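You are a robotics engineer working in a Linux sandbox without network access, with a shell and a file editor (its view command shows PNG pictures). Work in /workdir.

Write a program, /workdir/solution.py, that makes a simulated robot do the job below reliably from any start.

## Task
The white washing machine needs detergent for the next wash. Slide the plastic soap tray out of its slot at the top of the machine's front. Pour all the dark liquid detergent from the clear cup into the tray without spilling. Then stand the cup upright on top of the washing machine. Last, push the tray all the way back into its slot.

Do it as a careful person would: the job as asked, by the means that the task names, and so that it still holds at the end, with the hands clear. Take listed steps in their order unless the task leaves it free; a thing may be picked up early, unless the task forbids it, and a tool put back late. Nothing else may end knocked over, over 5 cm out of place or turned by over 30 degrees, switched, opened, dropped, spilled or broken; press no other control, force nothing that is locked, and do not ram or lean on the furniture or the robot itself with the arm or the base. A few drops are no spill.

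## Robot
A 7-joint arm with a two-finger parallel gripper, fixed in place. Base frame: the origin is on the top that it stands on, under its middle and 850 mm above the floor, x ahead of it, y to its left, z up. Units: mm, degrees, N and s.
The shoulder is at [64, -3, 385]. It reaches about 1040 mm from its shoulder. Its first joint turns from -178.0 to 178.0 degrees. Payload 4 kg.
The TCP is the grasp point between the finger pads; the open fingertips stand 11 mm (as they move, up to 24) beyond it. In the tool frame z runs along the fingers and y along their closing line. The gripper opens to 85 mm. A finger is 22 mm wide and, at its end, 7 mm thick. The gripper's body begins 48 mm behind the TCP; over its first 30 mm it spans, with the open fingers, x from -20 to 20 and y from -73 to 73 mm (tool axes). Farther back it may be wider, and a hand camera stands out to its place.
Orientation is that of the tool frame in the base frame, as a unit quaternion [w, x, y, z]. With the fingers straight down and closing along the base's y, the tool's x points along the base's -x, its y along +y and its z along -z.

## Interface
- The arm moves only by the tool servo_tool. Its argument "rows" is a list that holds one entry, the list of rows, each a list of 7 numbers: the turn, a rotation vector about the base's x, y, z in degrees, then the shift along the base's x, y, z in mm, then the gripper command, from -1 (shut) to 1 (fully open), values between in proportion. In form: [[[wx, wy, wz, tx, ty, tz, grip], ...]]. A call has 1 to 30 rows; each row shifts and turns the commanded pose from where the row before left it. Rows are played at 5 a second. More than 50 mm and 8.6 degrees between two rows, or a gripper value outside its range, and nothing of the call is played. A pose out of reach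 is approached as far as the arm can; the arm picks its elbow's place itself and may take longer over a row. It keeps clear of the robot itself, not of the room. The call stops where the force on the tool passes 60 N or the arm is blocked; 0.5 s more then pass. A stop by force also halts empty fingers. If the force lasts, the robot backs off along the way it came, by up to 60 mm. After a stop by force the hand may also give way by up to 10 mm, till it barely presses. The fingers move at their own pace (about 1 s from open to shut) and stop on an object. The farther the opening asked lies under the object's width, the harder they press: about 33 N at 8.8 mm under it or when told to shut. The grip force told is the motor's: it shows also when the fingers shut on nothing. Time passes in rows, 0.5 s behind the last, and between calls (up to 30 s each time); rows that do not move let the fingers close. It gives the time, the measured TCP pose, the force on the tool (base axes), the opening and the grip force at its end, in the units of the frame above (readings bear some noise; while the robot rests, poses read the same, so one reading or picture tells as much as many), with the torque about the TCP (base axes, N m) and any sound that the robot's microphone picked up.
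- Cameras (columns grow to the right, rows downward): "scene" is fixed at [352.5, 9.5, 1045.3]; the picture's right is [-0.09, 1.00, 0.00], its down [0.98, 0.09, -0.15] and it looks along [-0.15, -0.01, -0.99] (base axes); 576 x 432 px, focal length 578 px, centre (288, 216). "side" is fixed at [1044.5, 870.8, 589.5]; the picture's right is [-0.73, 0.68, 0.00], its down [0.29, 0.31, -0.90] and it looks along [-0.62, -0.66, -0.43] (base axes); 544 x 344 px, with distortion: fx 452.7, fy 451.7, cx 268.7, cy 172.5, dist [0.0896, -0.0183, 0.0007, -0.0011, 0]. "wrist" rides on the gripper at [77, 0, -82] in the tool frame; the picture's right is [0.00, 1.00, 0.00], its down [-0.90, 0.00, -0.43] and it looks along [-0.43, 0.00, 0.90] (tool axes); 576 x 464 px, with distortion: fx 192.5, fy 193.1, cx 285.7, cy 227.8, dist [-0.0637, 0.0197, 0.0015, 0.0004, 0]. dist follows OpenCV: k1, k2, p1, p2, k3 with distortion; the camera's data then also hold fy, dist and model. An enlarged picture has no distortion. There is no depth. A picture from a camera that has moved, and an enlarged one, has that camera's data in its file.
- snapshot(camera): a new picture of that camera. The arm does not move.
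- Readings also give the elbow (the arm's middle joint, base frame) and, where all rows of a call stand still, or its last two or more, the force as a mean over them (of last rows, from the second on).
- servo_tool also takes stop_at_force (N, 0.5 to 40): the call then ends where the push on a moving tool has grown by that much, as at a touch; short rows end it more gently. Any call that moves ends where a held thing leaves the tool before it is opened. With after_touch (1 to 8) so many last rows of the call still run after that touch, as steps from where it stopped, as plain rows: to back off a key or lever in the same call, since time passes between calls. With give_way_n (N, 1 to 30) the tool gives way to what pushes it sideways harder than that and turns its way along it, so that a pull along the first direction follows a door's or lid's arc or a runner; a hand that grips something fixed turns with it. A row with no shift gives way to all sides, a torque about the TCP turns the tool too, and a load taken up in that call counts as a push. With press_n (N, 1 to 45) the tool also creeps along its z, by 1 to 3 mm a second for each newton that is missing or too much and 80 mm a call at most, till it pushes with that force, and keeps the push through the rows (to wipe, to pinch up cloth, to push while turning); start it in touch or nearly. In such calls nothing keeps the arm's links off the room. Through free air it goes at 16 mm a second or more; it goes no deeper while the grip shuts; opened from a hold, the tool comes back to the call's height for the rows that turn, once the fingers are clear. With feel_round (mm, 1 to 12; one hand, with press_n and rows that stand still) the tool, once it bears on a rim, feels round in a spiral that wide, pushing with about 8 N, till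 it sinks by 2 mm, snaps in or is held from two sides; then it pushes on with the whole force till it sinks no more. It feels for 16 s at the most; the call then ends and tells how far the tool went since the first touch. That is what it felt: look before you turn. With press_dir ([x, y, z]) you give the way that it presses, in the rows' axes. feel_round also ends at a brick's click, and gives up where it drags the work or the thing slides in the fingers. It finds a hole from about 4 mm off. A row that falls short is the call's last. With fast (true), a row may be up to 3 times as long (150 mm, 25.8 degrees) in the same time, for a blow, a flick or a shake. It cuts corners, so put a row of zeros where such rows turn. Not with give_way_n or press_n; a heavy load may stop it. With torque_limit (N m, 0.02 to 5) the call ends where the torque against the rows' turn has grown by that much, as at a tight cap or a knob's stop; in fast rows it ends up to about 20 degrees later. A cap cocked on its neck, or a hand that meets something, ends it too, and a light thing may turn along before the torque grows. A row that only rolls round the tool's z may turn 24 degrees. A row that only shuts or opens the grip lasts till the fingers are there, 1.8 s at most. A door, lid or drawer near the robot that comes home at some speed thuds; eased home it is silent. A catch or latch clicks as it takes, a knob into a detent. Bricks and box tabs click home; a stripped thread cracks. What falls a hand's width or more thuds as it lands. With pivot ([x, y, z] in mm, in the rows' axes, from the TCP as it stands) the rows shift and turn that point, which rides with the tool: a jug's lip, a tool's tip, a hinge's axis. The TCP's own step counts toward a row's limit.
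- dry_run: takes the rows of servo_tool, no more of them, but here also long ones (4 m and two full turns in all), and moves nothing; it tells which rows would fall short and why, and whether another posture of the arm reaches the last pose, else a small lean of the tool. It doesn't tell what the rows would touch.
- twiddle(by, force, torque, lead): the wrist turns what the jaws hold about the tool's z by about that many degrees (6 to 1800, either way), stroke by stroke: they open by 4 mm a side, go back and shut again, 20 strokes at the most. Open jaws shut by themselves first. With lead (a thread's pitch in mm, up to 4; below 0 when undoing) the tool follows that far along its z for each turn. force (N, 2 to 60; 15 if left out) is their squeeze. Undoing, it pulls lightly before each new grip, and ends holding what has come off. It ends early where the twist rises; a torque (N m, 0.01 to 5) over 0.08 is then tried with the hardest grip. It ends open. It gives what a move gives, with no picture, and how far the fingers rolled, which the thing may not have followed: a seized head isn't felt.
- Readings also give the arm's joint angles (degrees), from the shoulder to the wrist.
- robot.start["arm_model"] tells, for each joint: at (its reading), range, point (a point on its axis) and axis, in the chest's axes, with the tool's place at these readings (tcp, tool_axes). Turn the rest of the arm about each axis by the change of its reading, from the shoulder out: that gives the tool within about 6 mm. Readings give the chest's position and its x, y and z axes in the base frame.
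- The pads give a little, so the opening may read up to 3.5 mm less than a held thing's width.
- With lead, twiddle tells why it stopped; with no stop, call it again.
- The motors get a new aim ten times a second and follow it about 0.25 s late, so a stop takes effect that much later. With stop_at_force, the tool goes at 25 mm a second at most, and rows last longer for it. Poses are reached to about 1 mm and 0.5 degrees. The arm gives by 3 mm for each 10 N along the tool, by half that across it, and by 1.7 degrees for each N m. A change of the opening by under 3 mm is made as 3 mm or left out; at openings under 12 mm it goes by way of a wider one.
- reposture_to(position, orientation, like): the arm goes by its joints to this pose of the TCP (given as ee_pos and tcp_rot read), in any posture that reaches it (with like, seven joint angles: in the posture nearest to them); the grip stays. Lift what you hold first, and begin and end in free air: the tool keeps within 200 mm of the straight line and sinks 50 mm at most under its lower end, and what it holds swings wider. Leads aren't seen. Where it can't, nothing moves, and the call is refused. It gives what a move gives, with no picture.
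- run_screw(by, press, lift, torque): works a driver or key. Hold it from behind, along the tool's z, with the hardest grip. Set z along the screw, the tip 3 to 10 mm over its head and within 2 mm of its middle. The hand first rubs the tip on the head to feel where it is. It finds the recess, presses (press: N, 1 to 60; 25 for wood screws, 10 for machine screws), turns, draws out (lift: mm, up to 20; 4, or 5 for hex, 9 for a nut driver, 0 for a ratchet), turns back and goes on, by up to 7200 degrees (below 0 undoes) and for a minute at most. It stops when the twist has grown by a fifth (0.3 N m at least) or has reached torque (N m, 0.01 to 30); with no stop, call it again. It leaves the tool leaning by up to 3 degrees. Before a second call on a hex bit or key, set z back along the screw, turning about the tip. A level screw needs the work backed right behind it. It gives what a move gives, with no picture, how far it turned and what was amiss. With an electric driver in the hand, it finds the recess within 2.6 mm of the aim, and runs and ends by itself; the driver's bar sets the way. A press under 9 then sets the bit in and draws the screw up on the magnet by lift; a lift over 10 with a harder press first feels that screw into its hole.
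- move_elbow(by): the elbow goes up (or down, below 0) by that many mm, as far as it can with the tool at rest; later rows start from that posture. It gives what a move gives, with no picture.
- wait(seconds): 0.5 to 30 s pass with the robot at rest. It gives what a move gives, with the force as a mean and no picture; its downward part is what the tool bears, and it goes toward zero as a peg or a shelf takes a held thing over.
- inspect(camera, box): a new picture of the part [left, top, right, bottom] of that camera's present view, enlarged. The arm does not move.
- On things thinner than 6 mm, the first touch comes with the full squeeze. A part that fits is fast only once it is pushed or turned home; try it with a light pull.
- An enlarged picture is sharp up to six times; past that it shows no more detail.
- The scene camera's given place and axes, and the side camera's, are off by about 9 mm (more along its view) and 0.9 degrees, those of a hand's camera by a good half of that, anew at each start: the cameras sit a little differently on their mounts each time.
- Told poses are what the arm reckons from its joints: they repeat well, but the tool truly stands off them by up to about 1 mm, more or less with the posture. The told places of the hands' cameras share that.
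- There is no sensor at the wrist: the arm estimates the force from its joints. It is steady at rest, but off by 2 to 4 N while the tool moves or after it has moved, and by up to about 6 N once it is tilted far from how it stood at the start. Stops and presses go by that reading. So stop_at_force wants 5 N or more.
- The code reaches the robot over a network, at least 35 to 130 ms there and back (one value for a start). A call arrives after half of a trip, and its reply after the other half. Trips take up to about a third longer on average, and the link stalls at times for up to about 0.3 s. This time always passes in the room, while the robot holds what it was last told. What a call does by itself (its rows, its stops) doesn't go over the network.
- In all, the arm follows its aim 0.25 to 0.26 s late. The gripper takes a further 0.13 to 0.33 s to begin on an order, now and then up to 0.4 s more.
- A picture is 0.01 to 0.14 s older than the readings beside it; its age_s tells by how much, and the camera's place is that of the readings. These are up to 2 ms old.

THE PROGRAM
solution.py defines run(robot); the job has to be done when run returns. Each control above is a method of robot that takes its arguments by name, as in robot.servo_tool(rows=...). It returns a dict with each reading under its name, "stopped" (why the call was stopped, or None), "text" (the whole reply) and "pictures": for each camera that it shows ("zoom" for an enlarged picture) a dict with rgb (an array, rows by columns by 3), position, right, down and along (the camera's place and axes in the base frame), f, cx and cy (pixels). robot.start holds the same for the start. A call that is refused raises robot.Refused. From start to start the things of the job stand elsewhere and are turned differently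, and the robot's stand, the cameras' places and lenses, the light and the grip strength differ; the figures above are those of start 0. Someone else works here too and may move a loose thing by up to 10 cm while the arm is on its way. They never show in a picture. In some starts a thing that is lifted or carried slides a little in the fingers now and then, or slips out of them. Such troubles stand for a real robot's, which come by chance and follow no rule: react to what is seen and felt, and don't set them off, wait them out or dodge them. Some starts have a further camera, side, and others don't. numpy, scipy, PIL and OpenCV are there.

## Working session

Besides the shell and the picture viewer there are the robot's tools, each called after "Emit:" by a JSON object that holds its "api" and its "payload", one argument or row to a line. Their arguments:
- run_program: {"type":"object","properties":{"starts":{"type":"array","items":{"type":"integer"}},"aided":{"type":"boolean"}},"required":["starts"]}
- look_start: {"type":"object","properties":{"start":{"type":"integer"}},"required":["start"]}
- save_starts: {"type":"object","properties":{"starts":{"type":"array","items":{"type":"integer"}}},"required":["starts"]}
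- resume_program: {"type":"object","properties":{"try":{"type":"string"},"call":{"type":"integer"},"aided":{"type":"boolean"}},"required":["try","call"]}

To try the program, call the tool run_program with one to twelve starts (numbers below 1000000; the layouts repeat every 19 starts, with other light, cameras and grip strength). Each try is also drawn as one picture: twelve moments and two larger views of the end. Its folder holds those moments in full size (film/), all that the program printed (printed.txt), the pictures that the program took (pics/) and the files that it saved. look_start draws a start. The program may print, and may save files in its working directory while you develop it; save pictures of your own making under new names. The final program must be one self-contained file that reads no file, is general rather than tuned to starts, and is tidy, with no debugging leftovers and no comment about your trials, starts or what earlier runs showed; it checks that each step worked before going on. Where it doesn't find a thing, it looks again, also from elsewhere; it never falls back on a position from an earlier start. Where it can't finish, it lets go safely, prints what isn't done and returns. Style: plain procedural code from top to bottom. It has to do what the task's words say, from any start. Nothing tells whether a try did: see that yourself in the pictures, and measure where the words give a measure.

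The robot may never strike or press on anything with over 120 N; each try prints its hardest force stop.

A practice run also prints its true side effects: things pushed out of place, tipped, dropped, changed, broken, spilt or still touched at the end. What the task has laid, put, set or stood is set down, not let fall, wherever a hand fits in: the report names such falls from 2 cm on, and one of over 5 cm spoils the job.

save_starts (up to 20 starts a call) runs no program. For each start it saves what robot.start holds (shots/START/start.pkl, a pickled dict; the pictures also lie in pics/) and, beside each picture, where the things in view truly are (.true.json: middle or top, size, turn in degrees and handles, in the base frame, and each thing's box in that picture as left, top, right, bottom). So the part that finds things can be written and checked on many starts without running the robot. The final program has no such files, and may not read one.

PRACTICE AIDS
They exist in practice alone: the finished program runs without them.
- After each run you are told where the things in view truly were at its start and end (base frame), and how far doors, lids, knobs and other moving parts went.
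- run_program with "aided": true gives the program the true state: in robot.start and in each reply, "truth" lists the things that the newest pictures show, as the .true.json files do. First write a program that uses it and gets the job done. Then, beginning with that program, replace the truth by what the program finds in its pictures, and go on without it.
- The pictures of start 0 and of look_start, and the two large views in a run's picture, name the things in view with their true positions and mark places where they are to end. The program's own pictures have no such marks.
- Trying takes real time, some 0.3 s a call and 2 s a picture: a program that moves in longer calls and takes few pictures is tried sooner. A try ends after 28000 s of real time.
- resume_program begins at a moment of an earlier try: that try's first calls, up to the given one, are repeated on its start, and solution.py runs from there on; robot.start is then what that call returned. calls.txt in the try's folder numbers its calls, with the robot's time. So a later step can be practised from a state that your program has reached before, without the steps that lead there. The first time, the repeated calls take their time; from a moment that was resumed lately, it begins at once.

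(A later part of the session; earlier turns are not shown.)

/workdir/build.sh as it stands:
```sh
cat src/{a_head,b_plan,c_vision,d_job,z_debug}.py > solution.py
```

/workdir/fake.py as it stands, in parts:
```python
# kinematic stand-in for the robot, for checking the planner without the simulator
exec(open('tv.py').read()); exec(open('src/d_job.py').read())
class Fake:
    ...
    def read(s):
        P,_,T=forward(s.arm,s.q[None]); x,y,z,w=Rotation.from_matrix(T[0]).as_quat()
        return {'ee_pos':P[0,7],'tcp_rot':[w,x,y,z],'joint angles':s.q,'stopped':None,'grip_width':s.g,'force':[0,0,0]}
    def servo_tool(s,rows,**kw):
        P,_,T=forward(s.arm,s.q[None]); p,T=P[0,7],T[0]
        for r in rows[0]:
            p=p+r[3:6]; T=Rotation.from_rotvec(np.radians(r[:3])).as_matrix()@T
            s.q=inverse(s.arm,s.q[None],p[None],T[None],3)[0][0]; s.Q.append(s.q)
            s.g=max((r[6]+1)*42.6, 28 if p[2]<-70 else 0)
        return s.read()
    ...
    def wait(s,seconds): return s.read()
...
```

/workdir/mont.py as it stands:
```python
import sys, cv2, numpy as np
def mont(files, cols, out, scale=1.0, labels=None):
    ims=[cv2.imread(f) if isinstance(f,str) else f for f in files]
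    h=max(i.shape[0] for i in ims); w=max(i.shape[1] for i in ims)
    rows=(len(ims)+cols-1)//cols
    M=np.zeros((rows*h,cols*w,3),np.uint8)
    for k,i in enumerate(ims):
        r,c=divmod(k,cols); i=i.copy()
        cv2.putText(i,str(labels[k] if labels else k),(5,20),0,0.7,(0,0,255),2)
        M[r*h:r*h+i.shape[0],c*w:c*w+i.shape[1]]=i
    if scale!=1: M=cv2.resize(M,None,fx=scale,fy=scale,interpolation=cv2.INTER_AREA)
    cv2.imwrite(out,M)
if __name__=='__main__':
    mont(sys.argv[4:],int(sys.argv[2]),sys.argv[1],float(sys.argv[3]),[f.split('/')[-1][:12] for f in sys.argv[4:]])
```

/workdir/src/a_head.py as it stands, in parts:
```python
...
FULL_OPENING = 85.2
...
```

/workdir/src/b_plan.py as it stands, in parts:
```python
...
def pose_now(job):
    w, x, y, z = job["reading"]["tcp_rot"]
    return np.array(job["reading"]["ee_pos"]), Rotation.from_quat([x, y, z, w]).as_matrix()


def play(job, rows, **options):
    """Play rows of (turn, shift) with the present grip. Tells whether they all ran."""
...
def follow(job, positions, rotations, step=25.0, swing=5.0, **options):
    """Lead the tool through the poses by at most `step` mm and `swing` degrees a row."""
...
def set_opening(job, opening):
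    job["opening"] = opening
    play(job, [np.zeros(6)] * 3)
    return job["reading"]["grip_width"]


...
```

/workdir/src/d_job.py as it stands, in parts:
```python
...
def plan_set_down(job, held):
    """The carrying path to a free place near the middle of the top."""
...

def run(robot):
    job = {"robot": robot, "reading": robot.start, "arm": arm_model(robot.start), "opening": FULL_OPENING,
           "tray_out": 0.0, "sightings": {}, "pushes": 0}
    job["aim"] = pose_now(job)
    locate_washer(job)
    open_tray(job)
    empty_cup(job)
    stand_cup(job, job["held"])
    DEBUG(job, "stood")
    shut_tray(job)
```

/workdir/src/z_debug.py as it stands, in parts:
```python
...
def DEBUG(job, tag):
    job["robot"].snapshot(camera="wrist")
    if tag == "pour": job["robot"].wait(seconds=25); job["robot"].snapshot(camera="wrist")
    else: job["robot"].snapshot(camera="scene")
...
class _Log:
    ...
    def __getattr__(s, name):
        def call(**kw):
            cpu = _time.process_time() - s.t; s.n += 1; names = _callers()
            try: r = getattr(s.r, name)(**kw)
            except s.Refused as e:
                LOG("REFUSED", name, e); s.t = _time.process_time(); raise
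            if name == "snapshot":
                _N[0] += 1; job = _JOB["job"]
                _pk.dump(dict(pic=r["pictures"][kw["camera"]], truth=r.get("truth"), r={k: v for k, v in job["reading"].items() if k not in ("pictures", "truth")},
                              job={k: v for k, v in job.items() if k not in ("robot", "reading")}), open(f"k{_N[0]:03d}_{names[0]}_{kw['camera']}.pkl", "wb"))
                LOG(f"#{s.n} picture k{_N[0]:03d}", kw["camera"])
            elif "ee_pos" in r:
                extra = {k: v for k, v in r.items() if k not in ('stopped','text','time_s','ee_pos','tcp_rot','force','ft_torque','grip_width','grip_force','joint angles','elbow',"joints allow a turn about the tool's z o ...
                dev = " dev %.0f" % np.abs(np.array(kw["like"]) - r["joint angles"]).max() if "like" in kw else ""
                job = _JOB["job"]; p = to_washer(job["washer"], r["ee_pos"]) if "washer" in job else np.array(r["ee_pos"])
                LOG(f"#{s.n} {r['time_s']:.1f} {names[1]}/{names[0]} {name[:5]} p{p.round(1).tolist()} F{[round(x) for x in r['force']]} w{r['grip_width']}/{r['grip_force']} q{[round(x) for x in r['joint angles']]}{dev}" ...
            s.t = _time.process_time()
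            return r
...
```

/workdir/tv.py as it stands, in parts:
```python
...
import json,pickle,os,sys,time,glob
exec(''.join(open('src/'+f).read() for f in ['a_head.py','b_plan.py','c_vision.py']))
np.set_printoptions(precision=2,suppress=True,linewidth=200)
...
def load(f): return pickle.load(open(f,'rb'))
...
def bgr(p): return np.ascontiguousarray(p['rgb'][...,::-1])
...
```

```bash
cd /workdir; cut -c1-220 runs/014_start3/log.txt | sed -n '/find_cup/,$p'
```

```text
#45 93.0 take_cup/find_cup servo p[-189.6, -314.9, 174.6] F[0, 0, 1] w85.2/0.0 q[22, 44, 2, 85, -2, 50, -65]   
#46 picture k004 scene
   > cup_in ([417.4, 325.5], [-199.5, -121.2])
#47 95.5 go_before_cup/set_opening servo p[-189.5, -315.0, 174.6] F[0, 0, 1] w85.2/0.1 q[22, 44, 2, 85, -2, 50, -65]   cpu 1.1
   > route 4
#48 97.8 take_cup/go_before_cup repos p[-161.1, -438.7, 143.8] F[-1, 0, 2] w85.2/0.0 q[16, 47, 1, 94, 20, 19, -48] dev 2   
#49 100.1 take_cup/go_before_cup repos p[-119.1, -437.4, 139.9] F[0, -1, -1] w85.2/0.1 q[8, 49, -2, 102, 43, -12, -32] dev 2   
#50 102.4 take_cup/go_before_cup repos p[-118.2, -320.0, 160.9] F[3, 0, -2] w85.2/0.1 q[1, 52, -5, 110, 68, -41, -17] dev 2   
#51 104.7 take_cup/go_before_cup repos p[-279.3, -194.1, 185.0] F[4, -1, -1] w85.2/0.0 q[-13, 58, 0, 124, 99, -69, 2] dev 2   
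#52 105.4 empty_cup/take_cup servo p[-279.0, -194.4, 184.8] F[4, -1, -1] w85.2/0.0 q[-12, 58, 0, 124, 99, -70, 2]   
#53 picture k005 wrist
   > cup_in ([393.2, 319.4], [-221.0, -108.5])
#54 107.4 empty_cup/take_cup servo p[-300.5, -181.8, 97.6] F[2, -1, 0] w85.2/0.0 q[-14, 73, 0, 121, 96, -68, 15]   
#55 108.2 empty_cup/take_cup servo p[-300.6, -181.8, 97.8] F[2, -1, 0] w85.2/0.0 q[-14, 73, 0, 121, 96, -68, 15]   
#56 picture k006 wrist
   > cup_in ([393.7, 318.8], [-221.1, -109.3])
#57 111.4 empty_cup/take_cup servo p[-262.4, -147.3, 79.0] F[2, -2, -2] w85.2/0.1 q[-9, 76, -4, 120, 88, -65, 18]   
#58 112.2 empty_cup/take_cup servo p[-262.5, -147.8, 79.1] F[2, -3, -2] w85.2/0.1 q[-9, 76, -4, 120, 88, -65, 18]   
#59 picture k007 wrist
   > cup_in ([394.1, 318.4], [-221.1, -109.8])
#60 115.3 empty_cup/take_cup servo p[-224.5, -112.6, 60.4] F[2, -3, 0] w85.2/0.1 q[-3, 80, -8, 118, 80, -64, 20]   
#61 116.1 empty_cup/take_cup servo p[-224.7, -112.9, 60.3] F[2, -3, 0] w85.2/0.0 q[-3, 80, -8, 118, 80, -64, 20]   
#62 picture k008 wrist
   > cup_in ([394.6, 319.1], [-220.3, -109.8])
#63 118.8 take_cup/set_opening servo p[-225.0, -113.1, 61.1] F[2, -3, 2] w71.5/31.1 q[-3, 80, -8, 118, 80, -64, 20]   
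#64 120.3 empty_cup/take_cup servo p[-224.3, -112.8, 85.5] F[3, -2, -4] w71.5/31.1 q[-4, 76, -9, 120, 80, -63, 19]   
#65 126.0 empty_cup/pour servo p[-232.2, -370.1, 111.1] F[1, 0, -2] w71.5/30.7 q[-17, 74, 2, 83, 112, -80, -23]   
#66 130.6 empty_cup/pour servo p[-277.9, -412.3, 67.6] F[0, 0, -1] w71.5/30.8 q[6, 57, 21, 94, 121, -51, -38]   
#67 137.1 empty_cup/pour servo p[-266.0, -400.2, 43.8] F[0, 0, 1] w71.5/30.2 q[42, 66, 46, 90, 138, -46, -76]   
#68 143.6 empty_cup/pour servo p[-242.1, -376.1, 52.4] F[-2, -1, 4] w69.5/30.7 q[60, 92, 67, 62, 153, -77, -107]   
#69 154.2 empty_cup/pour wait p[-242.3, -376.3, 52.5] F[-2, -1, 4] w69.5/30.5 q[60, 92, 67, 62, 153, -77, -107]   
#70 picture k009 wrist
#71 179.8 pour/DEBUG wait p[-242.3, -376.3, 52.5] F[-2, -1, 4] w69.5/30.1 q[60, 92, 67, 62, 153, -77, -107]   
#72 picture k010 wrist
#73 186.4 empty_cup/pour servo p[-274.9, -407.8, 65.6] F[2, -1, -1] w69.5/30.8 q[-14, 73, 14, 82, 111, -79, -21]   
#74 188.8 empty_cup/pour servo p[-251.6, -386.0, 111.3] F[1, -3, -3] w69.5/30.9 q[-16, 74, 9, 82, 110, -86, -21]   
#75 189.5 pour/detergent_in_hand servo p[-251.8, -386.4, 111.0] F[1, -2, -3] w69.5/31.1 q[-16, 74, 9, 82, 110, -86, -21]   
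#76 picture k011 wrist
   > detergent_in_hand False
#77 190.3 run/stand_cup servo p[-251.8, -386.4, 111.0] F[1, -2, -3] w69.5/30.8 q[-16, 74, 9, 82, 110, -86, -21]   
#78 picture k012 scene
#79 197.1 run/stand_cup servo p[-102.3, -102.5, 110.5] F[3, 0, -1] w33.5/1.3 q[10, 71, -7, 104, 79, -62, -4] stopped in row 30: the held thing left the tool; the commanded pose is  
#80 picture k013 wrist
#81 picture k014 scene
#82 199.6 back_off/set_opening servo p[-102.5, -102.3, 110.2] F[3, 0, 0] w85.2/0.1 q[10, 71, -8, 104, 79, -62, -4]   
#83 202.1 stand_cup/back_off servo p[-142.2, -141.3, 185.4] F[2, 1, -3] w85.2/0.1 q[5, 60, -5, 111, 86, -65, -10]   
#84 picture k015 wrist
#85 picture k016 scene
#86 204.6 push_tray_home/set_opening servo p[-142.1, -141.4, 185.3] F[2, 0, -3] w0.0/26.0 q[5, 60, -5, 111, 86, -65, -10]   
   > route 4
#87 206.2 shut_tray/push_tray_home repos p[-51.0, -218.5, 188.2] F[1, -2, -2] w0.0/26.1 q[6, 60, -7, 102, 74, -58, -12] dev 1   
#88 209.2 shut_tray/push_tray_home repos p[-103.6, -573.4, 37.7] F[0, 0, 1] w0.0/26.3 q[-3, 69, -7, 82, 35, -12, -14] dev 1   
#89 212.2 shut_tray/push_tray_home repos p[-246.2, -614.9, -53.1] F[0, 0, 0] w0.0/26.2 q[-10, 77, -4, 61, -4, 32, -17] dev 0   
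#90 215.1 shut_tray/push_tray_home repos p[-202.2, -527.2, 29.3] F[2, -1, -3] w0.0/26.2 q[-18, 84, -4, 42, -42, 76, -20] dev 1   
#91 215.9 shut_tray/push_tray_home servo p[-201.6, -527.7, 30.1] F[2, 0, -3] w0.0/26.2 q[-18, 85, -3, 40, -42, 78, -21]   
#92 219.2 shut_tray/push_tray_home servo p[-202.0, -527.4, -39.8] F[3, 0, 0] w0.0/26.6 q[-17, 95, -3, 30, -41, 78, -21]   
#93 225.8 shut_tray/push_tray_home servo p[-200.6, -377.0, -40.5] F[2, -2, -2] w0.0/26.2 q[-15, 81, -11, 74, -48, 50, -4]   
#94 228.7 shut_tray/push_tray_home servo p[-200.0, -317.9, -40.4] F[3, -3, -2] w0.0/26.5 q[-14, 80, -15, 84, -53, 40, 2]   
#95 233.8 shut_tray/push_tray_home servo p[-200.8, -301.7, -39.4] F[3, -3, -2] w0.0/26.3 q[-15, 79, -19, 91, -57, 32, 7] stopped in row 23: the force on the tool changed by as much as was ask {'heard': 'click'} 
#96 236.0 shut_tray/push_tray_home servo p[-200.7, -341.3, 30.8] F[3, 0, -2] w0.0/25.9 q[-14, 71, -13, 86, -50, 46, -4]   
   > route 3
#97 238.3 shut_tray/measure_tray repos p[-224.2, -335.6, 180.3] F[0, 2, -2] w0.0/26.5 q[-10, 51, -14, 85, -27, 58, -35] dev 1   
#98 240.3 shut_tray/measure_tray repos p[-212.7, -250.0, 162.5] F[1, 1, 0] w0.0/26.3 q[12, 46, -9, 89, -12, 52, -59] dev 1   
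#99 242.2 shut_tray/measure_tray repos p[-189.5, -175.0, 175.1] F[-1, 0, 0] w0.0/26.5 q[35, 41, -2, 94, 2, 45, -83] dev 1   
#100 244.6 measure_tray/set_opening servo p[-189.8, -175.2, 175.2] F[0, 0, 0] w85.2/0.0 q[35, 41, -2, 94, 2, 46, -83]   
#101 245.3 shut_tray/measure_tray servo p[-189.8, -175.2, 175.2] F[0, 0, 0] w85.2/0.0 q[35, 41, -2, 94, 2, 46, -83]   
#102 picture k017 wrist
   > fit_tray (0.0, 0.62)
```

View /workdir/runs/014_start3/film.png

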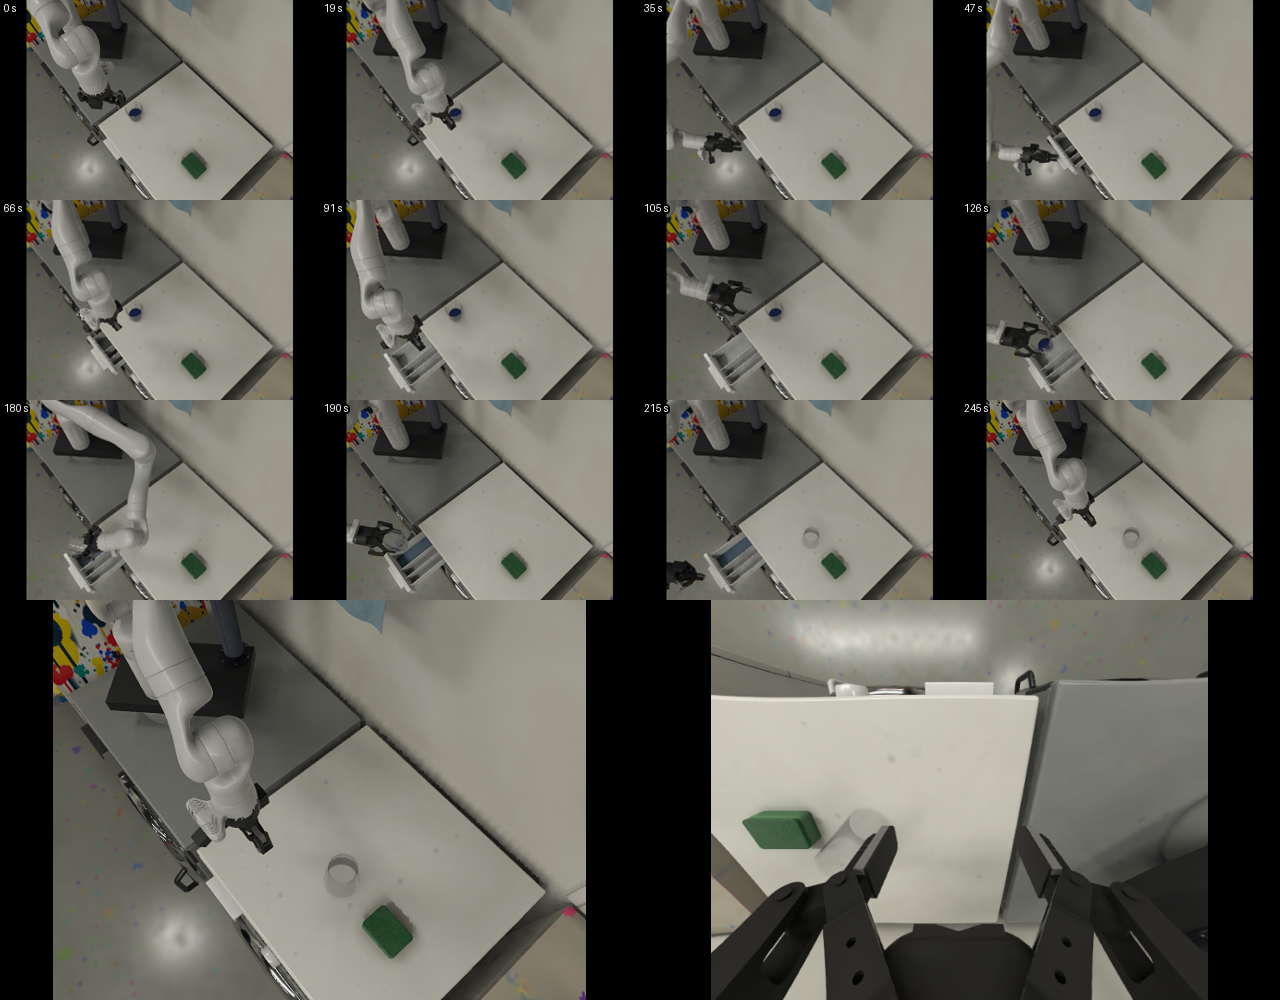

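```bash
cd /workdir; cat > t10.py <<'E'
exec(open('tv.py').read())
ims=[]
d='runs/014_start3/'
for n in [8,9,10,11,13,15]:
    k=load(glob.glob(d+'k%03d*'%n)[0]); im=bgr(k['pic'])[100:400,140:440]; ims.append(cv2.resize(im,None,fx=1.6,fy=1.6,interpolation=cv2.INTER_CUBIC))
cv2.imwrite('v/a.png',np.vstack([np.hstack(ims[:3]),np.hstack(ims[3:])]))
E
python3 t10.py; for i in 1 2 4 6 8; do echo == $i; grep -o "^#[0-9]* [0-9.]* [a-z_/]* .* w[0-9.]*/[0-9.]*" runs/014_start$i/log.txt | grep "pour\|stand_cup\|take_cup/set_op" | awk '{printf "%s ", $NF}'; echo; grep "CATCH\|left the\|REFUSED" runs/014_start$i/log.txt | cut -c1-200; done
```

```text
== 1
w71.7/37.2 w70.3/35.8 w70.3/35.3 w70.3/34.5 w70.3/34.4 w70.3/34.5 w69.2/38.1 w69.2/37.8 w69.2/38.0 w69.2/38.1 w69.2/37.9 w69.2/38.7 w69.2/37.9 w69.2/37.6 w69.2/38.0 w84.8/0.1 
CATCH [3, 8, 10, 15, 17, 2] grip 40.7 lean 4.0
== 2
w70.8/41.4 w70.8/41.0 w70.8/41.2 w70.8/40.1 w70.8/40.0 w70.8/40.0 w70.8/40.1 w70.8/40.0 w70.8/39.2 w70.8/40.3 w70.8/40.0 w70.8/40.1 w70.8/40.1 w85.2/0.0 
CATCH [1, 6, 10, 11, 15, 3] grip 44.4 lean 4.0
== 4
w71.8/36.1 w71.8/36.0 w71.8/36.2 w71.8/36.1 w71.8/36.0 w71.8/35.2 w71.8/35.0 w71.8/35.0 w71.8/35.1 w71.8/35.3 w71.8/34.9 w71.8/35.2 w71.8/34.5 w71.8/34.9 w71.8/35.7 w85.0/0.1 
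CATCH [4, 7, 11, 13, 17, 3] grip 40.0 lean 14.0
== 6
w69.9/36.6 w69.9/36.9 w69.9/36.7 w69.9/36.4 w69.2/33.9 w69.2/33.8 w69.2/33.6 w68.0/37.2 w67.2/34.1 w67.2/34.4 w67.2/34.5 w66.8/32.8 w66.8/32.7 w66.8/32.6 w66.8/32.9 w66.8/32.6 w85.2/0.1 
CATCH [5, 10, 14, 17, 16, 23, 8] grip 39.9 lean 14.0
== 8
w71.8/34.0 w71.0/34.7 w71.0/34.2 w71.8/34.0 w71.8/33.7 w71.8/32.8 w71.0/33.6 w71.0/33.2 w71.0/33.5 w71.0/33.3 w71.0/33.6 w71.0/32.6 w71.0/33.1 w71.0/33.7 w85.1/0.2 
CATCH [4, 7, 1, 3, 5] grip 36.5 lean 4.0
```

View /workdir/v/a.png

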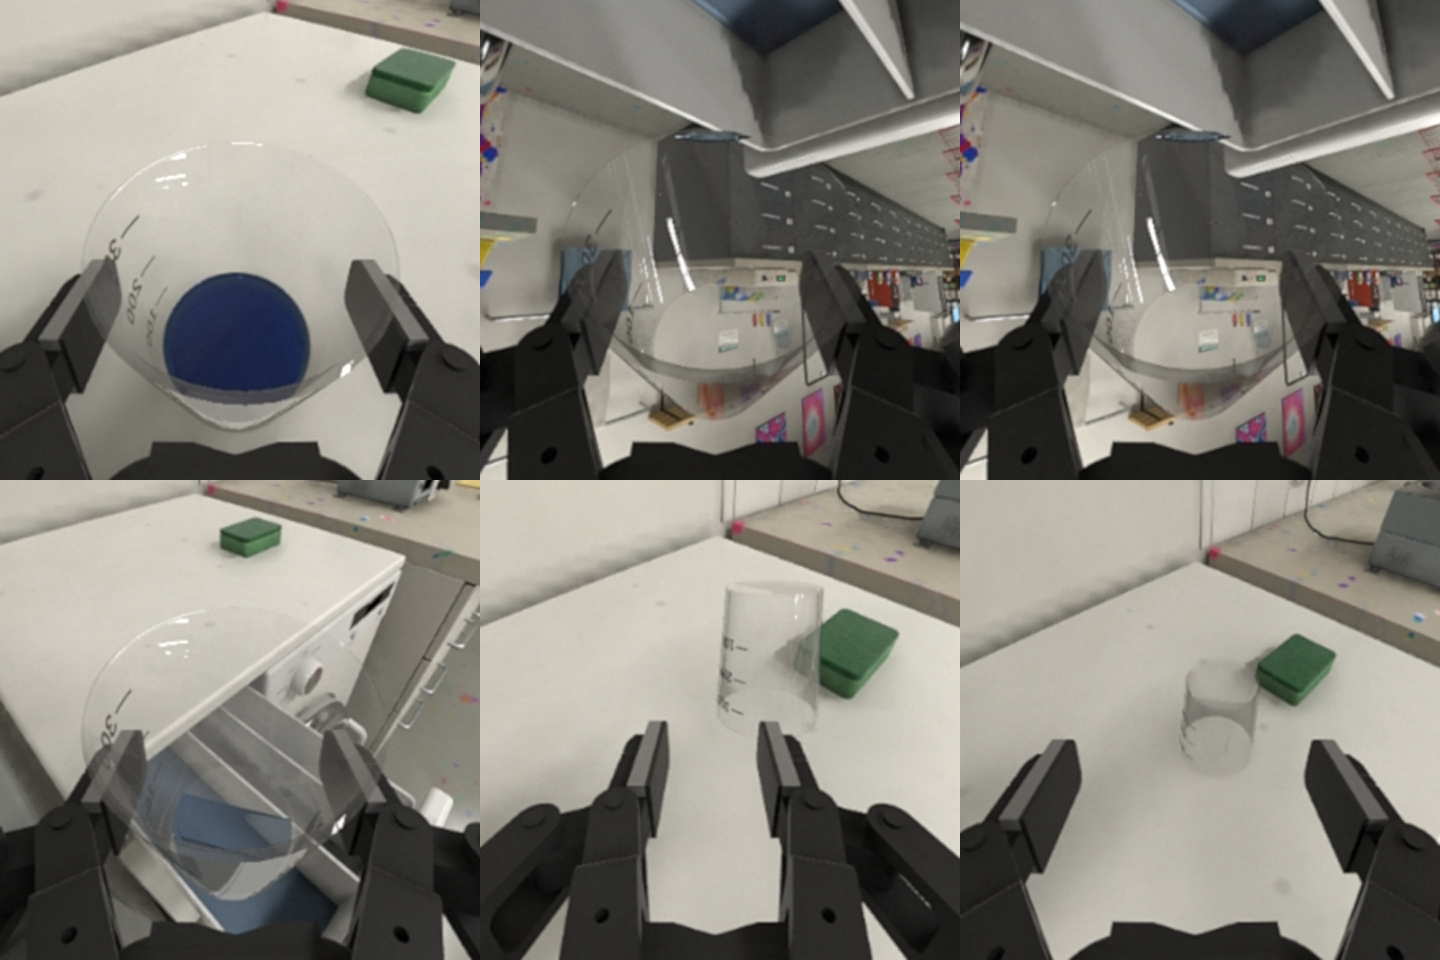

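```bash
cd /workdir; cat > mkexp.py <<'E'
# usage: mkexp.py PICKLE BODYFILE  -> solution.py that resumes with the pickled job
import sys,pickle,base64
k=pickle.load(open(sys.argv[1],'rb'))
src=''.join(open('src/'+f).read() for f in ['a_head.py','b_plan.py','c_vision.py','d_job.py'])
def plain(o):
    import numpy as np
    if isinstance(o,np.ndarray): return 'np.array(%r)'%o.tolist()
    if isinstance(o,np.generic): return repr(o.item())
    if isinstance(o,dict): return '{'+','.join('%r:%s'%(a,plain(b)) for a,b in o.items())+'}'
    if isinstance(o,list): return '['+','.join(map(plain,o))+']'
    if isinstance(o,tuple): return '('+','.join(map(plain,o))+',)'
    return repr(o)
src+='\ndef run(robot):\n    job=%s\n    job["robot"]=robot; job["reading"]=robot.servo_tool(rows=[[[0,0,0,0,0,0,2*job["opening"]/FULL_OPENING-1]]])\n    body(job)\n'%plain(k['job'])
src+=open(sys.argv[2]).read()+open('src/z_debug.py').read()
open('solution.py','w').write(src)
E
cat > e1.py <<'E'
def holds_cup(job): return 58 < job["reading"]["grip_width"] < 82
def body(job):
    set_opening(job, job["reading"]["grip_width"] - 0.5)
    follow(job, *plan_set_down(job, job["held"]), step=20)
    DEBUG(job, "end")
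    job["reading"] = job["robot"].wait(seconds=1)
E
python3 mkexp.py runs/014_start3/k012_stand_cup_scene.pkl e1.py; sed -n 76,80p runs/014_start3/calls.txt
```

```text
76 189.5 s snapshot
77 190.3 s servo_tool
78 190.4 s snapshot
79 197.1 s servo_tool
80 197.2 s snapshot
```

Emit:
{"api": "resume_program", "payload": {
  "try": "014_start3",
  "call": 77
}}

```text
start 3: the program ran to its end; ended at 205 s after 7 calls; force stops 0; side effects: blend cup was dropped, not set down; picture: runs/015_start3/film.png
truly, at the start (base frame, mm): apron washer soap drawer middle [479.0, 277.0, -80.0], slid to 0.0 (shut 0.0, open 200.0); blending cup middle [395.0, 316.0, 48.0], turned -100.0 degrees; apron washer top top [470.0, 548.0, 0.0], turned 45.0 degrees; apron washer program dial middle [671.0, 340.0, -73.0], turned to -0.0 degrees (shut 0.0, open 315.0); apron dryer start button middle [425.0, 77.0, -89.0], slid to -0.0 (shut 0.0, open 2.0)
truly, at the end (base frame, mm): apron washer soap drawer middle [620.0, 136.0, -80.0], slid to 199.9 (shut 0.0, open 200.0); blending cup middle [580.0, 119.0, -61.0], turned -66.0 degrees; apron washer top top [470.0, 548.0, 0.0], turned 45.0 degrees; sponge middle [609.0, 593.0, 16.0]; apron washer program dial middle [671.0, 340.0, -73.0], turned to -0.0 degrees (shut 0.0, open 315.0)
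truly, parts that move: apron washer soap drawer slides from 0 (shut) to 200 (open) mm: 0 at the start, 0 to 200 on the way, 199.9 at the end; apron washer program dial turns from 0 (shut) to 315 (open) degrees: -0 at the start, -0 to -0 on the way, -0 at the end; apron dryer start button slides from 0 (shut) to 2 (open) mm: -0 at the start, -0 to -0 on the way, -0 at the end; apron dryer power button slides from 0 (shut) to 2 (open) mm: -0 at the start, -0 to -0 on the way, -0 at the end; apron washer power button slides from 0 (shut) to 2 (open) mm: -0 at the start, -0 to -0 on the way, -0 at the end; apron washer start button slides from 0 (shut) to 2 (open) mm: -0 at the start, -0 to -0 on the way, -0 at the end; apron washer door turns from 0 (shut) to 130 (open) degrees: 0 at the start, 0 to 0 on the way, 0 at the end; apron dryer program dial turns from 0 (shut) to 315 (open) degrees: -0 at the start, -0 to -0 on the way, -0 at the end
```

```bash
cd /workdir; cut -c1-250 runs/015_start3/log.txt
```

```text
#1 191.1 run/run servo p[-251.8, -386.3, 110.9] F[1, -2, -3] w69.5/30.5 q[-16, 74, 9, 82, 110, -86, -21]   
#2 192.7 body/set_opening servo p[-251.8, -386.4, 110.9] F[1, -2, -3] w69.5/0.0 q[-16, 74, 9, 82, 110, -86, -21]  {'heard': 'thud'} 
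#3 199.5 run/body servo p[-101.6, -95.9, 110.6] F[4, -2, -1] w69.5/0.1 q[11, 71, -8, 105, 77, -62, -3]   
#4 203.1 run/body servo p[-94.3, 57.0, 100.8] F[2, 0, 0] w69.5/0.1 q[26, 73, -15, 111, 54, -60, 12]   
#5 picture k001 wrist
#6 picture k002 scene
#7 204.7 run/body wait p[-94.4, 57.0, 101.0] F[2, 0, 0] w69.5/0.1 q[26, 73, -15, 111, 54, -60, 12]   
```

```bash
cd /workdir; cat > e1.py <<'E'
def holds_cup(job): return 58 < job["reading"]["grip_width"] < 82
def body(job):
    set_opening(job, job["reading"]["grip_width"] - 4)
    follow(job, *plan_set_down(job, job["held"]), step=20)
    DEBUG(job, "end")
    job["reading"] = job["robot"].wait(seconds=1)
E
python3 mkexp.py runs/014_start3/k012_stand_cup_scene.pkl e1.py
```

```text
(no output)
```

Emit:
{"api": "resume_program", "payload": {
  "try": "014_start3",
  "call": 77
}}

```text
start 3: the program ran to its end; ended at 205 s after 7 calls; force stops 0; side effects: blend cup is still touched; picture: runs/016_start3/film.png
truly, at the start (base frame, mm): apron washer soap drawer middle [479.0, 277.0, -80.0], slid to 0.0 (shut 0.0, open 200.0); blending cup middle [395.0, 316.0, 48.0], turned -100.0 degrees; apron washer top top [470.0, 548.0, 0.0], turned 45.0 degrees; apron washer program dial middle [671.0, 340.0, -73.0], turned to -0.0 degrees (shut 0.0, open 315.0); apron dryer start button middle [425.0, 77.0, -89.0], slid to -0.0 (shut 0.0, open 2.0)
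truly, at the end (base frame, mm): apron washer soap drawer middle [620.0, 136.0, -80.0], slid to 200.0 (shut 0.0, open 200.0); blending cup middle [367.0, 531.0, 97.0], turned -91.0 degrees; apron washer top top [470.0, 548.0, 0.0], turned 45.0 degrees; sponge middle [609.0, 593.0, 16.0]; apron washer program dial middle [671.0, 340.0, -73.0], turned to -0.0 degrees (shut 0.0, open 315.0)
truly, parts that move: apron washer soap drawer slides from 0 (shut) to 200 (open) mm: 0 at the start, 0 to 200 on the way, 200 at the end; apron washer program dial turns from 0 (shut) to 315 (open) degrees: -0 at the start, -0 to -0 on the way, -0 at the end; apron dryer start button slides from 0 (shut) to 2 (open) mm: -0 at the start, -0 to -0 on the way, -0 at the end; apron dryer power button slides from 0 (shut) to 2 (open) mm: -0 at the start, -0 to -0 on the way, -0 at the end; apron dryer program dial turns from 0 (shut) to 315 (open) degrees: -0 at the start, -0 to -0 on the way, -0 at the end; apron washer power button slides from 0 (shut) to 2 (open) mm: -0 at the start, -0 to -0 on the way, -0 at the end; apron washer start button slides from 0 (shut) to 2 (open) mm: -0 at the start, -0 to -0 on the way, -0 at the end
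```

```bash
cd /workdir; cut -c1-350 runs/016_start3/log.txt
```

```text
#1 191.1 run/run servo p[-251.8, -386.3, 110.9] F[1, -2, -3] w69.5/30.5 q[-16, 74, 9, 82, 110, -86, -21]   
#2 192.7 body/set_opening servo p[-251.8, -386.4, 110.8] F[1, -2, -3] w70.8/19.5 q[-16, 74, 9, 82, 110, -86, -21]   
#3 199.4 run/body servo p[-102.0, -95.7, 110.6] F[4, -2, -1] w70.0/17.5 q[11, 71, -8, 105, 77, -62, -3]   
#4 203.0 run/body servo p[-94.9, 56.3, 100.5] F[2, 0, -1] w70.0/17.0 q[26, 73, -15, 111, 54, -60, 12]   
#5 picture k001 wrist
#6 picture k002 scene
#7 204.6 run/body wait p[-94.7, 56.5, 101.0] F[2, 1, -1] w70.0/17.9 q[26, 73, -15, 111, 54, -60, 12]   
```

```bash
cd /workdir; cat src/c_truth.py; python3 - <<'E'
import pickle,glob
for f in sorted(glob.glob('runs/009_start12/*.pkl'))[-4:]:
    k=pickle.load(open(f,'rb')); print(f,[t for t in k['truth'] if 'cup' in t['name']])
E
```

```text
def thing(r, name):
    return [t for t in r["truth"] if name in t["name"]]

def locate_washer(job):
    t = thing(job["robot"].start, "washer top")[0]
    job["washer"] = washer_at(t["top"][0], t["top"][1], t["yaw"])
    job["cup0"] = thing(job["robot"].start, "cup")[0]
    measure_tray(job)

def measure_tray(job):
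    go_over_tray(job)
    r = job["robot"].snapshot(camera="wrist"); KEEP(job, r, "tray")
    job["tray_out"] = thing(r, "soap")[0]["now"]
    if "once" not in job:
        job["once"] = 1
        KEEP(job, job["robot"].inspect(camera="wrist", box=[150, 220, 426, 442]), "fingers")
    print("tray out", job["tray_out"])

def find_cup(job):
    r = job["robot"].snapshot(camera="scene"); KEEP(job, r, "scene")
    t = (thing(r, "cup") or [job["cup0"]])[0]
    return np.array(t["centre"]) * [1, 1, 0]

def cup_from_wrist(job, cup):
    r = job["robot"].snapshot(camera="wrist"); KEEP(job, r, "cup")
    t = thing(r, "cup")
    return np.array(t[0]["centre"]) * [1, 1, 0] if t else None
runs/009_start12/k012_pour.pkl [{'name': 'blending cup', 'centre': [527.0, 137.0, 31.0], 'size': [80.0, 78.0, 95.0], 'yaw': 166.0, 'tilt': 123, 'foot_top_z': [-35.0, 96.0]}]
runs/009_start12/k013_place.pkl [{'name': 'blending cup', 'centre': [461.0, 606.0, 85.0], 'size': [80.0, 78.0, 95.0], 'yaw': 134.0, 'tilt': 2, 'foot_top_z': [36.0, 134.0]}]
runs/009_start12/k014_place.pkl [{'name': 'blending cup', 'centre': [461.0, 605.0, 48.0], 'size': [80.0, 78.0, 95.0], 'yaw': 134.0, 'tilt': 0, 'foot_top_z': [0.0, 95.0]}]
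runs/009_start12/k015_tray.pkl [{'name': 'blending cup', 'centre': [461.0, 605.0, 48.0], 'size': [80.0, 78.0, 95.0], 'yaw': 134.0, 'tilt': 0, 'foot_top_z': [0.0, 95.0]}]
```

```bash
cd /workdir; python3 - <<'E'
s=open('src/z_debug.py').read()
s=s.replace('''                job = _JOB["job"]; p = to_washer''','''                c = [t for t in r.get("truth") or [] if "cup" in t["name"]]
                if c and 30 < r["grip_width"] < 82:
                    P, T = pose_now({"reading": r}); dev += " cup%s t%s" % ((T.T @ (c[0]["centre"] - P)).round().tolist(), c[0].get("tilt"))
                job = _JOB["job"]; p = to_washer''')
open('src/z_debug.py','w').write(s)
E
cat > e1.py <<'E'
UNDER = 99
def holds_cup(job): return 58 < job["reading"]["grip_width"] < 82
def body(job):
    def regrip():
        want = max(0, job["reading"]["grip_width"] - UNDER)
        if want > job["opening"] + 20 or want < job["opening"] - 1.5: set_opening(job, want)
    regrip()
    P, T = plan_set_down(job, job["held"])
    for k in range(4):
        for i in range(0, len(P), 4):
            follow(job, P[i:i+4], T[i:i+4], step=20)
            if not holds_cup(job): DEBUG(job, "end"); return
            regrip()
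        P, T = P[::-1], T[::-1]
    DEBUG(job, "end")
E
python3 mkexp.py runs/014_start3/k012_stand_cup_scene.pkl e1.py
```

```text
(no output)
```

Emit:
{"api": "resume_program", "payload": {
  "try": "014_start3",
  "call": 77,
  "aided": true
}}

```text
start 3: the program ran to its end; ended at 243 s after 31 calls; force stops 0; side effects: blend cup is still touched; picture: runs/017_start3/film.png
truly, at the start (base frame, mm): apron washer soap drawer middle [479.0, 277.0, -80.0], slid to 0.0 (shut 0.0, open 200.0); blending cup middle [395.0, 316.0, 48.0], turned -100.0 degrees; apron washer top top [470.0, 548.0, 0.0], turned 45.0 degrees; apron washer program dial middle [671.0, 340.0, -73.0], turned to -0.0 degrees (shut 0.0, open 315.0); apron dryer start button middle [425.0, 77.0, -89.0], slid to -0.0 (shut 0.0, open 2.0)
truly, at the end (base frame, mm): apron washer soap drawer middle [620.0, 136.0, -80.0], slid to 200.0 (shut 0.0, open 200.0); blending cup middle [566.0, 107.0, 109.0], turned -92.0 degrees; apron washer top top [470.0, 548.0, 0.0], turned 45.0 degrees; apron dryer start button middle [425.0, 77.0, -89.0], slid to -0.0 (shut 0.0, open 2.0); apron dryer power button middle [351.0, 3.0, -89.0], slid to -0.0 (shut 0.0, open 2.0); apron washer program dial middle [671.0, 340.0, -73.0], turned to -0.0 degrees (shut 0.0, open 315.0); apron dryer program dial middle [247.0, -113.0, -73.0], turned to -0.0 degrees (shut 0.0, open 315.0)
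truly, parts that move: apron washer soap drawer slides from 0 (shut) to 200 (open) mm: 0 at the start, 0 to 200 on the way, 200 at the end; apron washer program dial turns from 0 (shut) to 315 (open) degrees: -0 at the start, -0 to -0 on the way, -0 at the end; apron dryer start button slides from 0 (shut) to 2 (open) mm: -0 at the start, -0 to -0 on the way, -0 at the end; apron dryer power button slides from 0 (shut) to 2 (open) mm: -0 at the start, -0 to -0 on the way, -0 at the end; apron dryer program dial turns from 0 (shut) to 315 (open) degrees: -0 at the start, -0 to -0 on the way, -0 at the end; apron washer power button slides from 0 (shut) to 2 (open) mm: -0 at the start, -0 to -0 on the way, -0 at the end; apron washer start button slides from 0 (shut) to 2 (open) mm: -0 at the start, -0 to -0 on the way, -0 at the end
```

```bash
cd /workdir; cat > lg.sh <<'E'
# short view of a log
sed -E 's/ q\[[^]]*\]//; s/ F\[[^]]*\]//; s/ [a-z_]+\/[a-z_]+ servo//' $1 | cut -c1-${2:-150}
E
sh lg.sh runs/017_start3/log.txt
```

```text
#1 191.1 p[-251.8, -386.3, 110.9] w69.5/30.5 cup[-6.0, 0.0, 8.0] t1   
#2 193.1 p[-222.0, -352.1, 111.4] w69.5/30.4 cup[-7.0, -0.0, 9.0] t1   
#3 195.2 p[-168.2, -276.7, 111.3] w69.5/30.1 cup[-7.0, -0.0, 9.0] t1   
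#4 197.3 p[-127.8, -190.9, 111.0] w69.5/30.4 cup[-7.0, -0.0, 8.0] t1   
#5 199.5 p[-102.0, -95.3, 111.2] w69.5/31.3 cup[-7.0, -1.0, 8.0] t1   
#6 201.7 p[-92.6, 5.9, 110.3] w69.5/30.5 cup[-7.0, -0.0, 9.0] t1   
#7 203.5 p[-94.5, 57.0, 104.2] w69.5/31.0 cup[-7.0, 0.0, 9.0] t1   
#8 204.2 p[-94.7, 57.2, 100.6] w69.5/30.2 cup[-6.0, -0.0, 9.0] t1   
#9 205.6 p[-94.7, 56.9, 110.7] w69.2/29.6 cup[-4.0, -1.0, 8.0] t0   
#10 207.7 p[-94.6, -46.8, 111.1] w69.2/29.2 cup[-4.0, 0.0, 8.0] t0   
#11 209.9 p[-112.9, -144.9, 111.1] w69.2/29.7 cup[-5.0, 0.0, 8.0] t0   
#12 212.0 p[-147.2, -235.3, 111.0] w69.2/29.4 cup[-5.0, 0.0, 8.0] t0   
#13 214.2 p[-193.6, -316.8, 110.7] w69.2/29.3 cup[-4.0, -0.0, 8.0] t0   
#14 216.3 p[-252.8, -386.0, 110.9] w69.2/29.5 cup[-4.0, 0.0, 8.0] t0   
#15 217.1 p[-252.3, -385.7, 110.9] w69.2/28.9 cup[-4.0, -0.0, 9.0] t0   
#16 218.8 p[-222.0, -352.0, 111.4] w69.2/29.5 cup[-4.0, 0.0, 8.0] t0   
#17 220.9 p[-168.5, -276.8, 111.5] w69.2/29.8 cup[-4.0, -0.0, 8.0] t0   
#18 223.2 p[-127.6, -190.8, 110.9] w69.2/29.7 cup[-4.0, 0.0, 8.0] t0   
#19 225.3 p[-101.9, -95.7, 110.4] w69.2/29.6 cup[-4.0, 0.0, 8.0] t0   
#20 227.8 p[-92.1, 4.4, 110.9] w69.2/28.3 cup[-1.0, -0.0, 8.0] t0   
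#21 229.6 p[-94.3, 56.6, 103.9] w69.2/28.3 cup[-2.0, -0.0, 7.0] t0   
#22 230.3 p[-94.3, 56.6, 101.0] w69.2/28.8 cup[-2.0, -0.0, 7.0] t0   
#23 231.7 p[-94.9, 56.6, 110.8] w69.2/28.5 cup[-1.0, 0.0, 7.0] t0   
#24 233.8 p[-94.7, -46.3, 110.9] w69.2/28.7 cup[-1.0, -0.0, 7.0] t0   
#25 236.0 p[-112.8, -144.9, 110.7] w69.2/28.9 cup[-1.0, 0.0, 7.0] t0   
#26 238.1 p[-146.5, -235.2, 110.6] w69.2/28.9 cup[-2.0, -0.0, 7.0] t0   
#27 240.3 p[-194.0, -316.8, 110.9] w69.2/27.9 cup[-1.0, -0.0, 8.0] t0   
#28 242.4 p[-252.5, -385.9, 110.9] w68.8/27.5 cup[1.0, -0.0, 7.0] t1   
#29 243.2 p[-252.8, -385.8, 110.9] w68.8/27.8 cup[1.0, 0.0, 7.0] t1   
#30 picture k001 wrist
#31 picture k002 scene
```

```bash
cd /workdir; cat > e1.py <<'E'
def holds_cup(job): return 58 < job["reading"]["grip_width"] < 82
def body(job):
    play(job, [np.zeros(6)] * 5)
    follow(job, *plan_set_down(job, job["held"]), step=20)
    DEBUG(job, "end")
    job["reading"] = job["robot"].wait(seconds=1)
E
python3 mkexp.py runs/014_start3/k012_stand_cup_scene.pkl e1.py
```

```text
(no output)
```

Emit:
{"api": "resume_program", "payload": {
  "try": "014_start3",
  "call": 77,
  "aided": true
}}

```text
start 3: the program ran to its end; ended at 204 s after 7 calls; force stops 0; side effects: blend cup tipped; picture: runs/018_start3/film.png
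truly, at the start (base frame, mm): apron washer soap drawer middle [479.0, 277.0, -80.0], slid to 0.0 (shut 0.0, open 200.0); blending cup middle [395.0, 316.0, 48.0], turned -100.0 degrees; apron washer top top [470.0, 548.0, 0.0], turned 45.0 degrees; apron washer program dial middle [671.0, 340.0, -73.0], turned to -0.0 degrees (shut 0.0, open 315.0); apron dryer start button middle [425.0, 77.0, -89.0], slid to -0.0 (shut 0.0, open 2.0)
truly, at the end (base frame, mm): 
truly, parts that move: apron washer soap drawer slides from 0 (shut) to 200 (open) mm: 0 at the start, 0 to 200 on the way, 200 at the end; apron washer program dial turns from 0 (shut) to 315 (open) degrees: -0 at the start, -0 to -0 on the way, -0 at the end; apron dryer start button slides from 0 (shut) to 2 (open) mm: -0 at the start, -0 to -0 on the way, -0 at the end; apron dryer power button slides from 0 (shut) to 2 (open) mm: -0 at the start, -0 to -0 on the way, -0 at the end; apron dryer program dial turns from 0 (shut) to 315 (open) degrees: -0 at the start, -0 to -0 on the way, -0 at the end; apron washer power button slides from 0 (shut) to 2 (open) mm: -0 at the start, -0 to -0 on the way, -0 at the end; apron washer start button slides from 0 (shut) to 2 (open) mm: -0 at the start, -0 to -0 on the way, -0 at the end
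```

```bash
cd /workdir; sh lg.sh runs/018_start3/log.txt 200
```

```text
#1 191.1 p[-251.8, -386.3, 110.9] w69.5/30.5 cup[-6.0, 0.0, 8.0] t1   
#2 192.6 p[-251.8, -386.3, 110.9] w69.5/30.6 cup[-6.0, 0.0, 8.0] t1   
#3 199.3 p[-101.9, -95.0, 110.4] w69.5/31.2 cup[-7.0, 0.0, 9.0] t1   
#4 202.8 p[-95.0, 56.9, 101.5] w5.2/0.7 stopped in row 15: the held thing left the tool; the commanded pose is  
#5 picture k001 wrist
#6 picture k002 scene
#7 204.5 run/body wait p[-95.0, 56.9, 101.5] w0.0/26.8   
```

```bash
cd /workdir; cat > t10.py <<'E'
exec(open('tv.py').read())
mont([bgr(load(f)['pic']) for f in sys.argv[2:]],int(sys.argv[1]),'v/a.png',1.0)
E
python3 t10.py 2 runs/018_start3/k00*.pkl; python3 -c "
import pickle
k=pickle.load(open('runs/018_start3/k001_DEBUG_wrist.pkl','rb')); print(k['truth']); print(k['r']['text'])"
```

```text
[]
time_s: 202.8
ee_pos: [366.4, 525.6, 101.5]
tcp_rot: [-0.407, 0.578, 0.579, 0.408]
force: [2.4, 1.1, -0.5]
ft_torque: [0.01, 0.14, 0.28]
grip_width: 5.2
grip_force: 0.7
joint angles: [25.5, 73.2, -15.5, 110.6, 54.5, -59.5, 11.9]
elbow: [425.0, 168.1, 507.8]
joints allow a turn about the tool's z of: [340.0, -270.0]
chest position: [-0.0, -0.1, 384.7]
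chest axes: [[1.0, 0.0, 0.0], [0.0, 1.0, 0.0], [0.0, 0.0, 1.0]]
stopped in row 15: the held thing left the tool; the commanded pose is now the measured one
```

View /workdir/v/a.png

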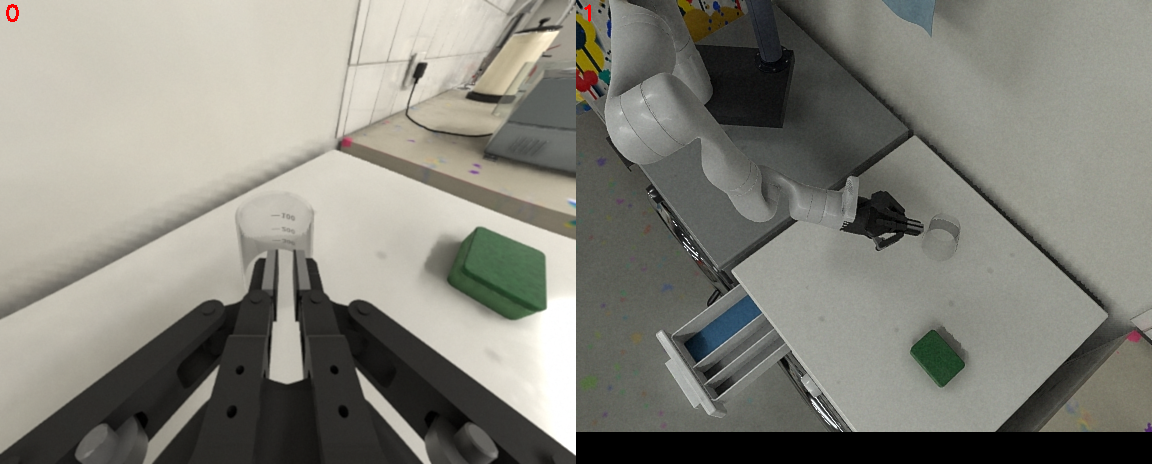

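```bash
cd /workdir; cat > e1.py <<'E'
UNDER = 4
def holds_cup(job): return 58 < job["reading"]["grip_width"] < 82 and job["reading"]["grip_force"] > 3
def body(job):
    set_opening(job, job["reading"]["grip_width"] - UNDER)
    P, T = plan_set_down(job, job["held"])
    follow(job, P, T, step=20)
    P, T = P[:7:-1], T[:7:-1]
    for k in range(10):
        follow(job, P, T, step=20)
        if not holds_cup(job): break
        P, T = P[::-1], T[::-1]
    DEBUG(job, "end")
    job["reading"] = job["robot"].wait(seconds=6)
E
python3 mkexp.py runs/014_start3/k012_stand_cup_scene.pkl e1.py
```

```text
(no output)
```

Emit:
{"api": "resume_program", "payload": {
  "try": "014_start3",
  "call": 77,
  "aided": true
}}

```text
start 3: the program ran to its end; ended at 240 s after 12 calls; force stops 0; side effects: blend cup tipped; picture: runs/019_start3/film.png
truly, at the start (base frame, mm): apron washer soap drawer middle [479.0, 277.0, -80.0], slid to 0.0 (shut 0.0, open 200.0); blending cup middle [395.0, 316.0, 48.0], turned -100.0 degrees; apron washer top top [470.0, 548.0, 0.0], turned 45.0 degrees; apron washer program dial middle [671.0, 340.0, -73.0], turned to -0.0 degrees (shut 0.0, open 315.0); apron dryer start button middle [425.0, 77.0, -89.0], slid to -0.0 (shut 0.0, open 2.0)
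truly, at the end (base frame, mm): apron washer soap drawer middle [620.0, 136.0, -80.0], slid to 200.0 (shut 0.0, open 200.0); blending cup middle [487.0, 456.0, 36.0], turned 0.0 degrees; apron washer top top [470.0, 548.0, 0.0], turned 45.0 degrees; sponge middle [609.0, 593.0, 16.0]; apron washer program dial middle [671.0, 340.0, -73.0], turned to -0.0 degrees (shut 0.0, open 315.0); apron washer power button middle [775.0, 455.0, -89.0], slid to -0.0 (shut 0.0, open 2.0); apron dryer start button middle [425.0, 77.0, -89.0], slid to -0.0 (shut 0.0, open 2.0); apron washer start button middle [849.0, 530.0, -89.0], slid to -0.0 (shut 0.0, open 2.0)
truly, parts that move: apron washer soap drawer slides from 0 (shut) to 200 (open) mm: 0 at the start, 0 to 200 on the way, 200 at the end; apron washer program dial turns from 0 (shut) to 315 (open) degrees: -0 at the start, -0 to -0 on the way, -0 at the end; apron dryer start button slides from 0 (shut) to 2 (open) mm: -0 at the start, -0 to -0 on the way, -0 at the end; apron dryer power button slides from 0 (shut) to 2 (open) mm: -0 at the start, -0 to -0 on the way, -0 at the end; apron dryer program dial turns from 0 (shut) to 315 (open) degrees: -0 at the start, -0 to -0 on the way, -0 at the end; apron washer power button slides from 0 (shut) to 2 (open) mm: -0 at the start, -0 to -0 on the way, -0 at the end; apron washer start button slides from 0 (shut) to 2 (open) mm: -0 at the start, -0 to -0 on the way, -0 at the end
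```

```bash
cd /workdir; sh lg.sh runs/019_start3/log.txt 200
```

```text
#1 191.1 p[-251.8, -386.3, 110.9] w69.5/30.5 cup[-6.0, 0.0, 8.0] t1   
#2 192.7 p[-251.8, -386.4, 110.8] w70.8/19.5 cup[-6.0, 0.0, 8.0] t1   
#3 199.6 p[-101.8, -95.5, 111.0] w69.5/16.7 cup[0.0, 0.0, 7.0] t1   
#4 203.1 p[-94.3, 56.5, 100.4] w69.5/16.2 cup[-0.0, -0.0, 7.0] t1   
#5 209.7 p[-157.1, -257.0, 110.9] w69.5/17.1 cup[0.0, -0.0, 6.0] t1   
#6 216.2 p[-94.4, 56.5, 100.6] w69.5/16.4 cup[-0.0, -0.0, 7.0] t1   
#7 222.8 p[-157.0, -256.2, 111.1] w69.5/17.0 cup[0.0, 0.0, 7.0] t1   
#8 229.3 p[-94.8, 56.4, 100.9] w69.5/16.3 cup[0.0, 0.0, 7.0] t1   
#9 233.6 p[-108.6, -127.4, 111.3] w65.5/0.1 cup[-28.0, 8.0, 55.0] t58 stopped in row 19: the held thing left the tool; the commanded pose is  
#10 picture k001 wrist
#11 picture k002 scene
#12 240.2 run/body wait p[-108.5, -127.2, 111.3] w65.5/0.0 cup[-47.0, 0.0, 92.0] t85   
```

```bash
cd /workdir; cat > e1.py <<'E'
def body(job):
    pass
E
python3 mkexp.py runs/014_start3/k012_stand_cup_scene.pkl e1.py
```

```text
(no output)
```

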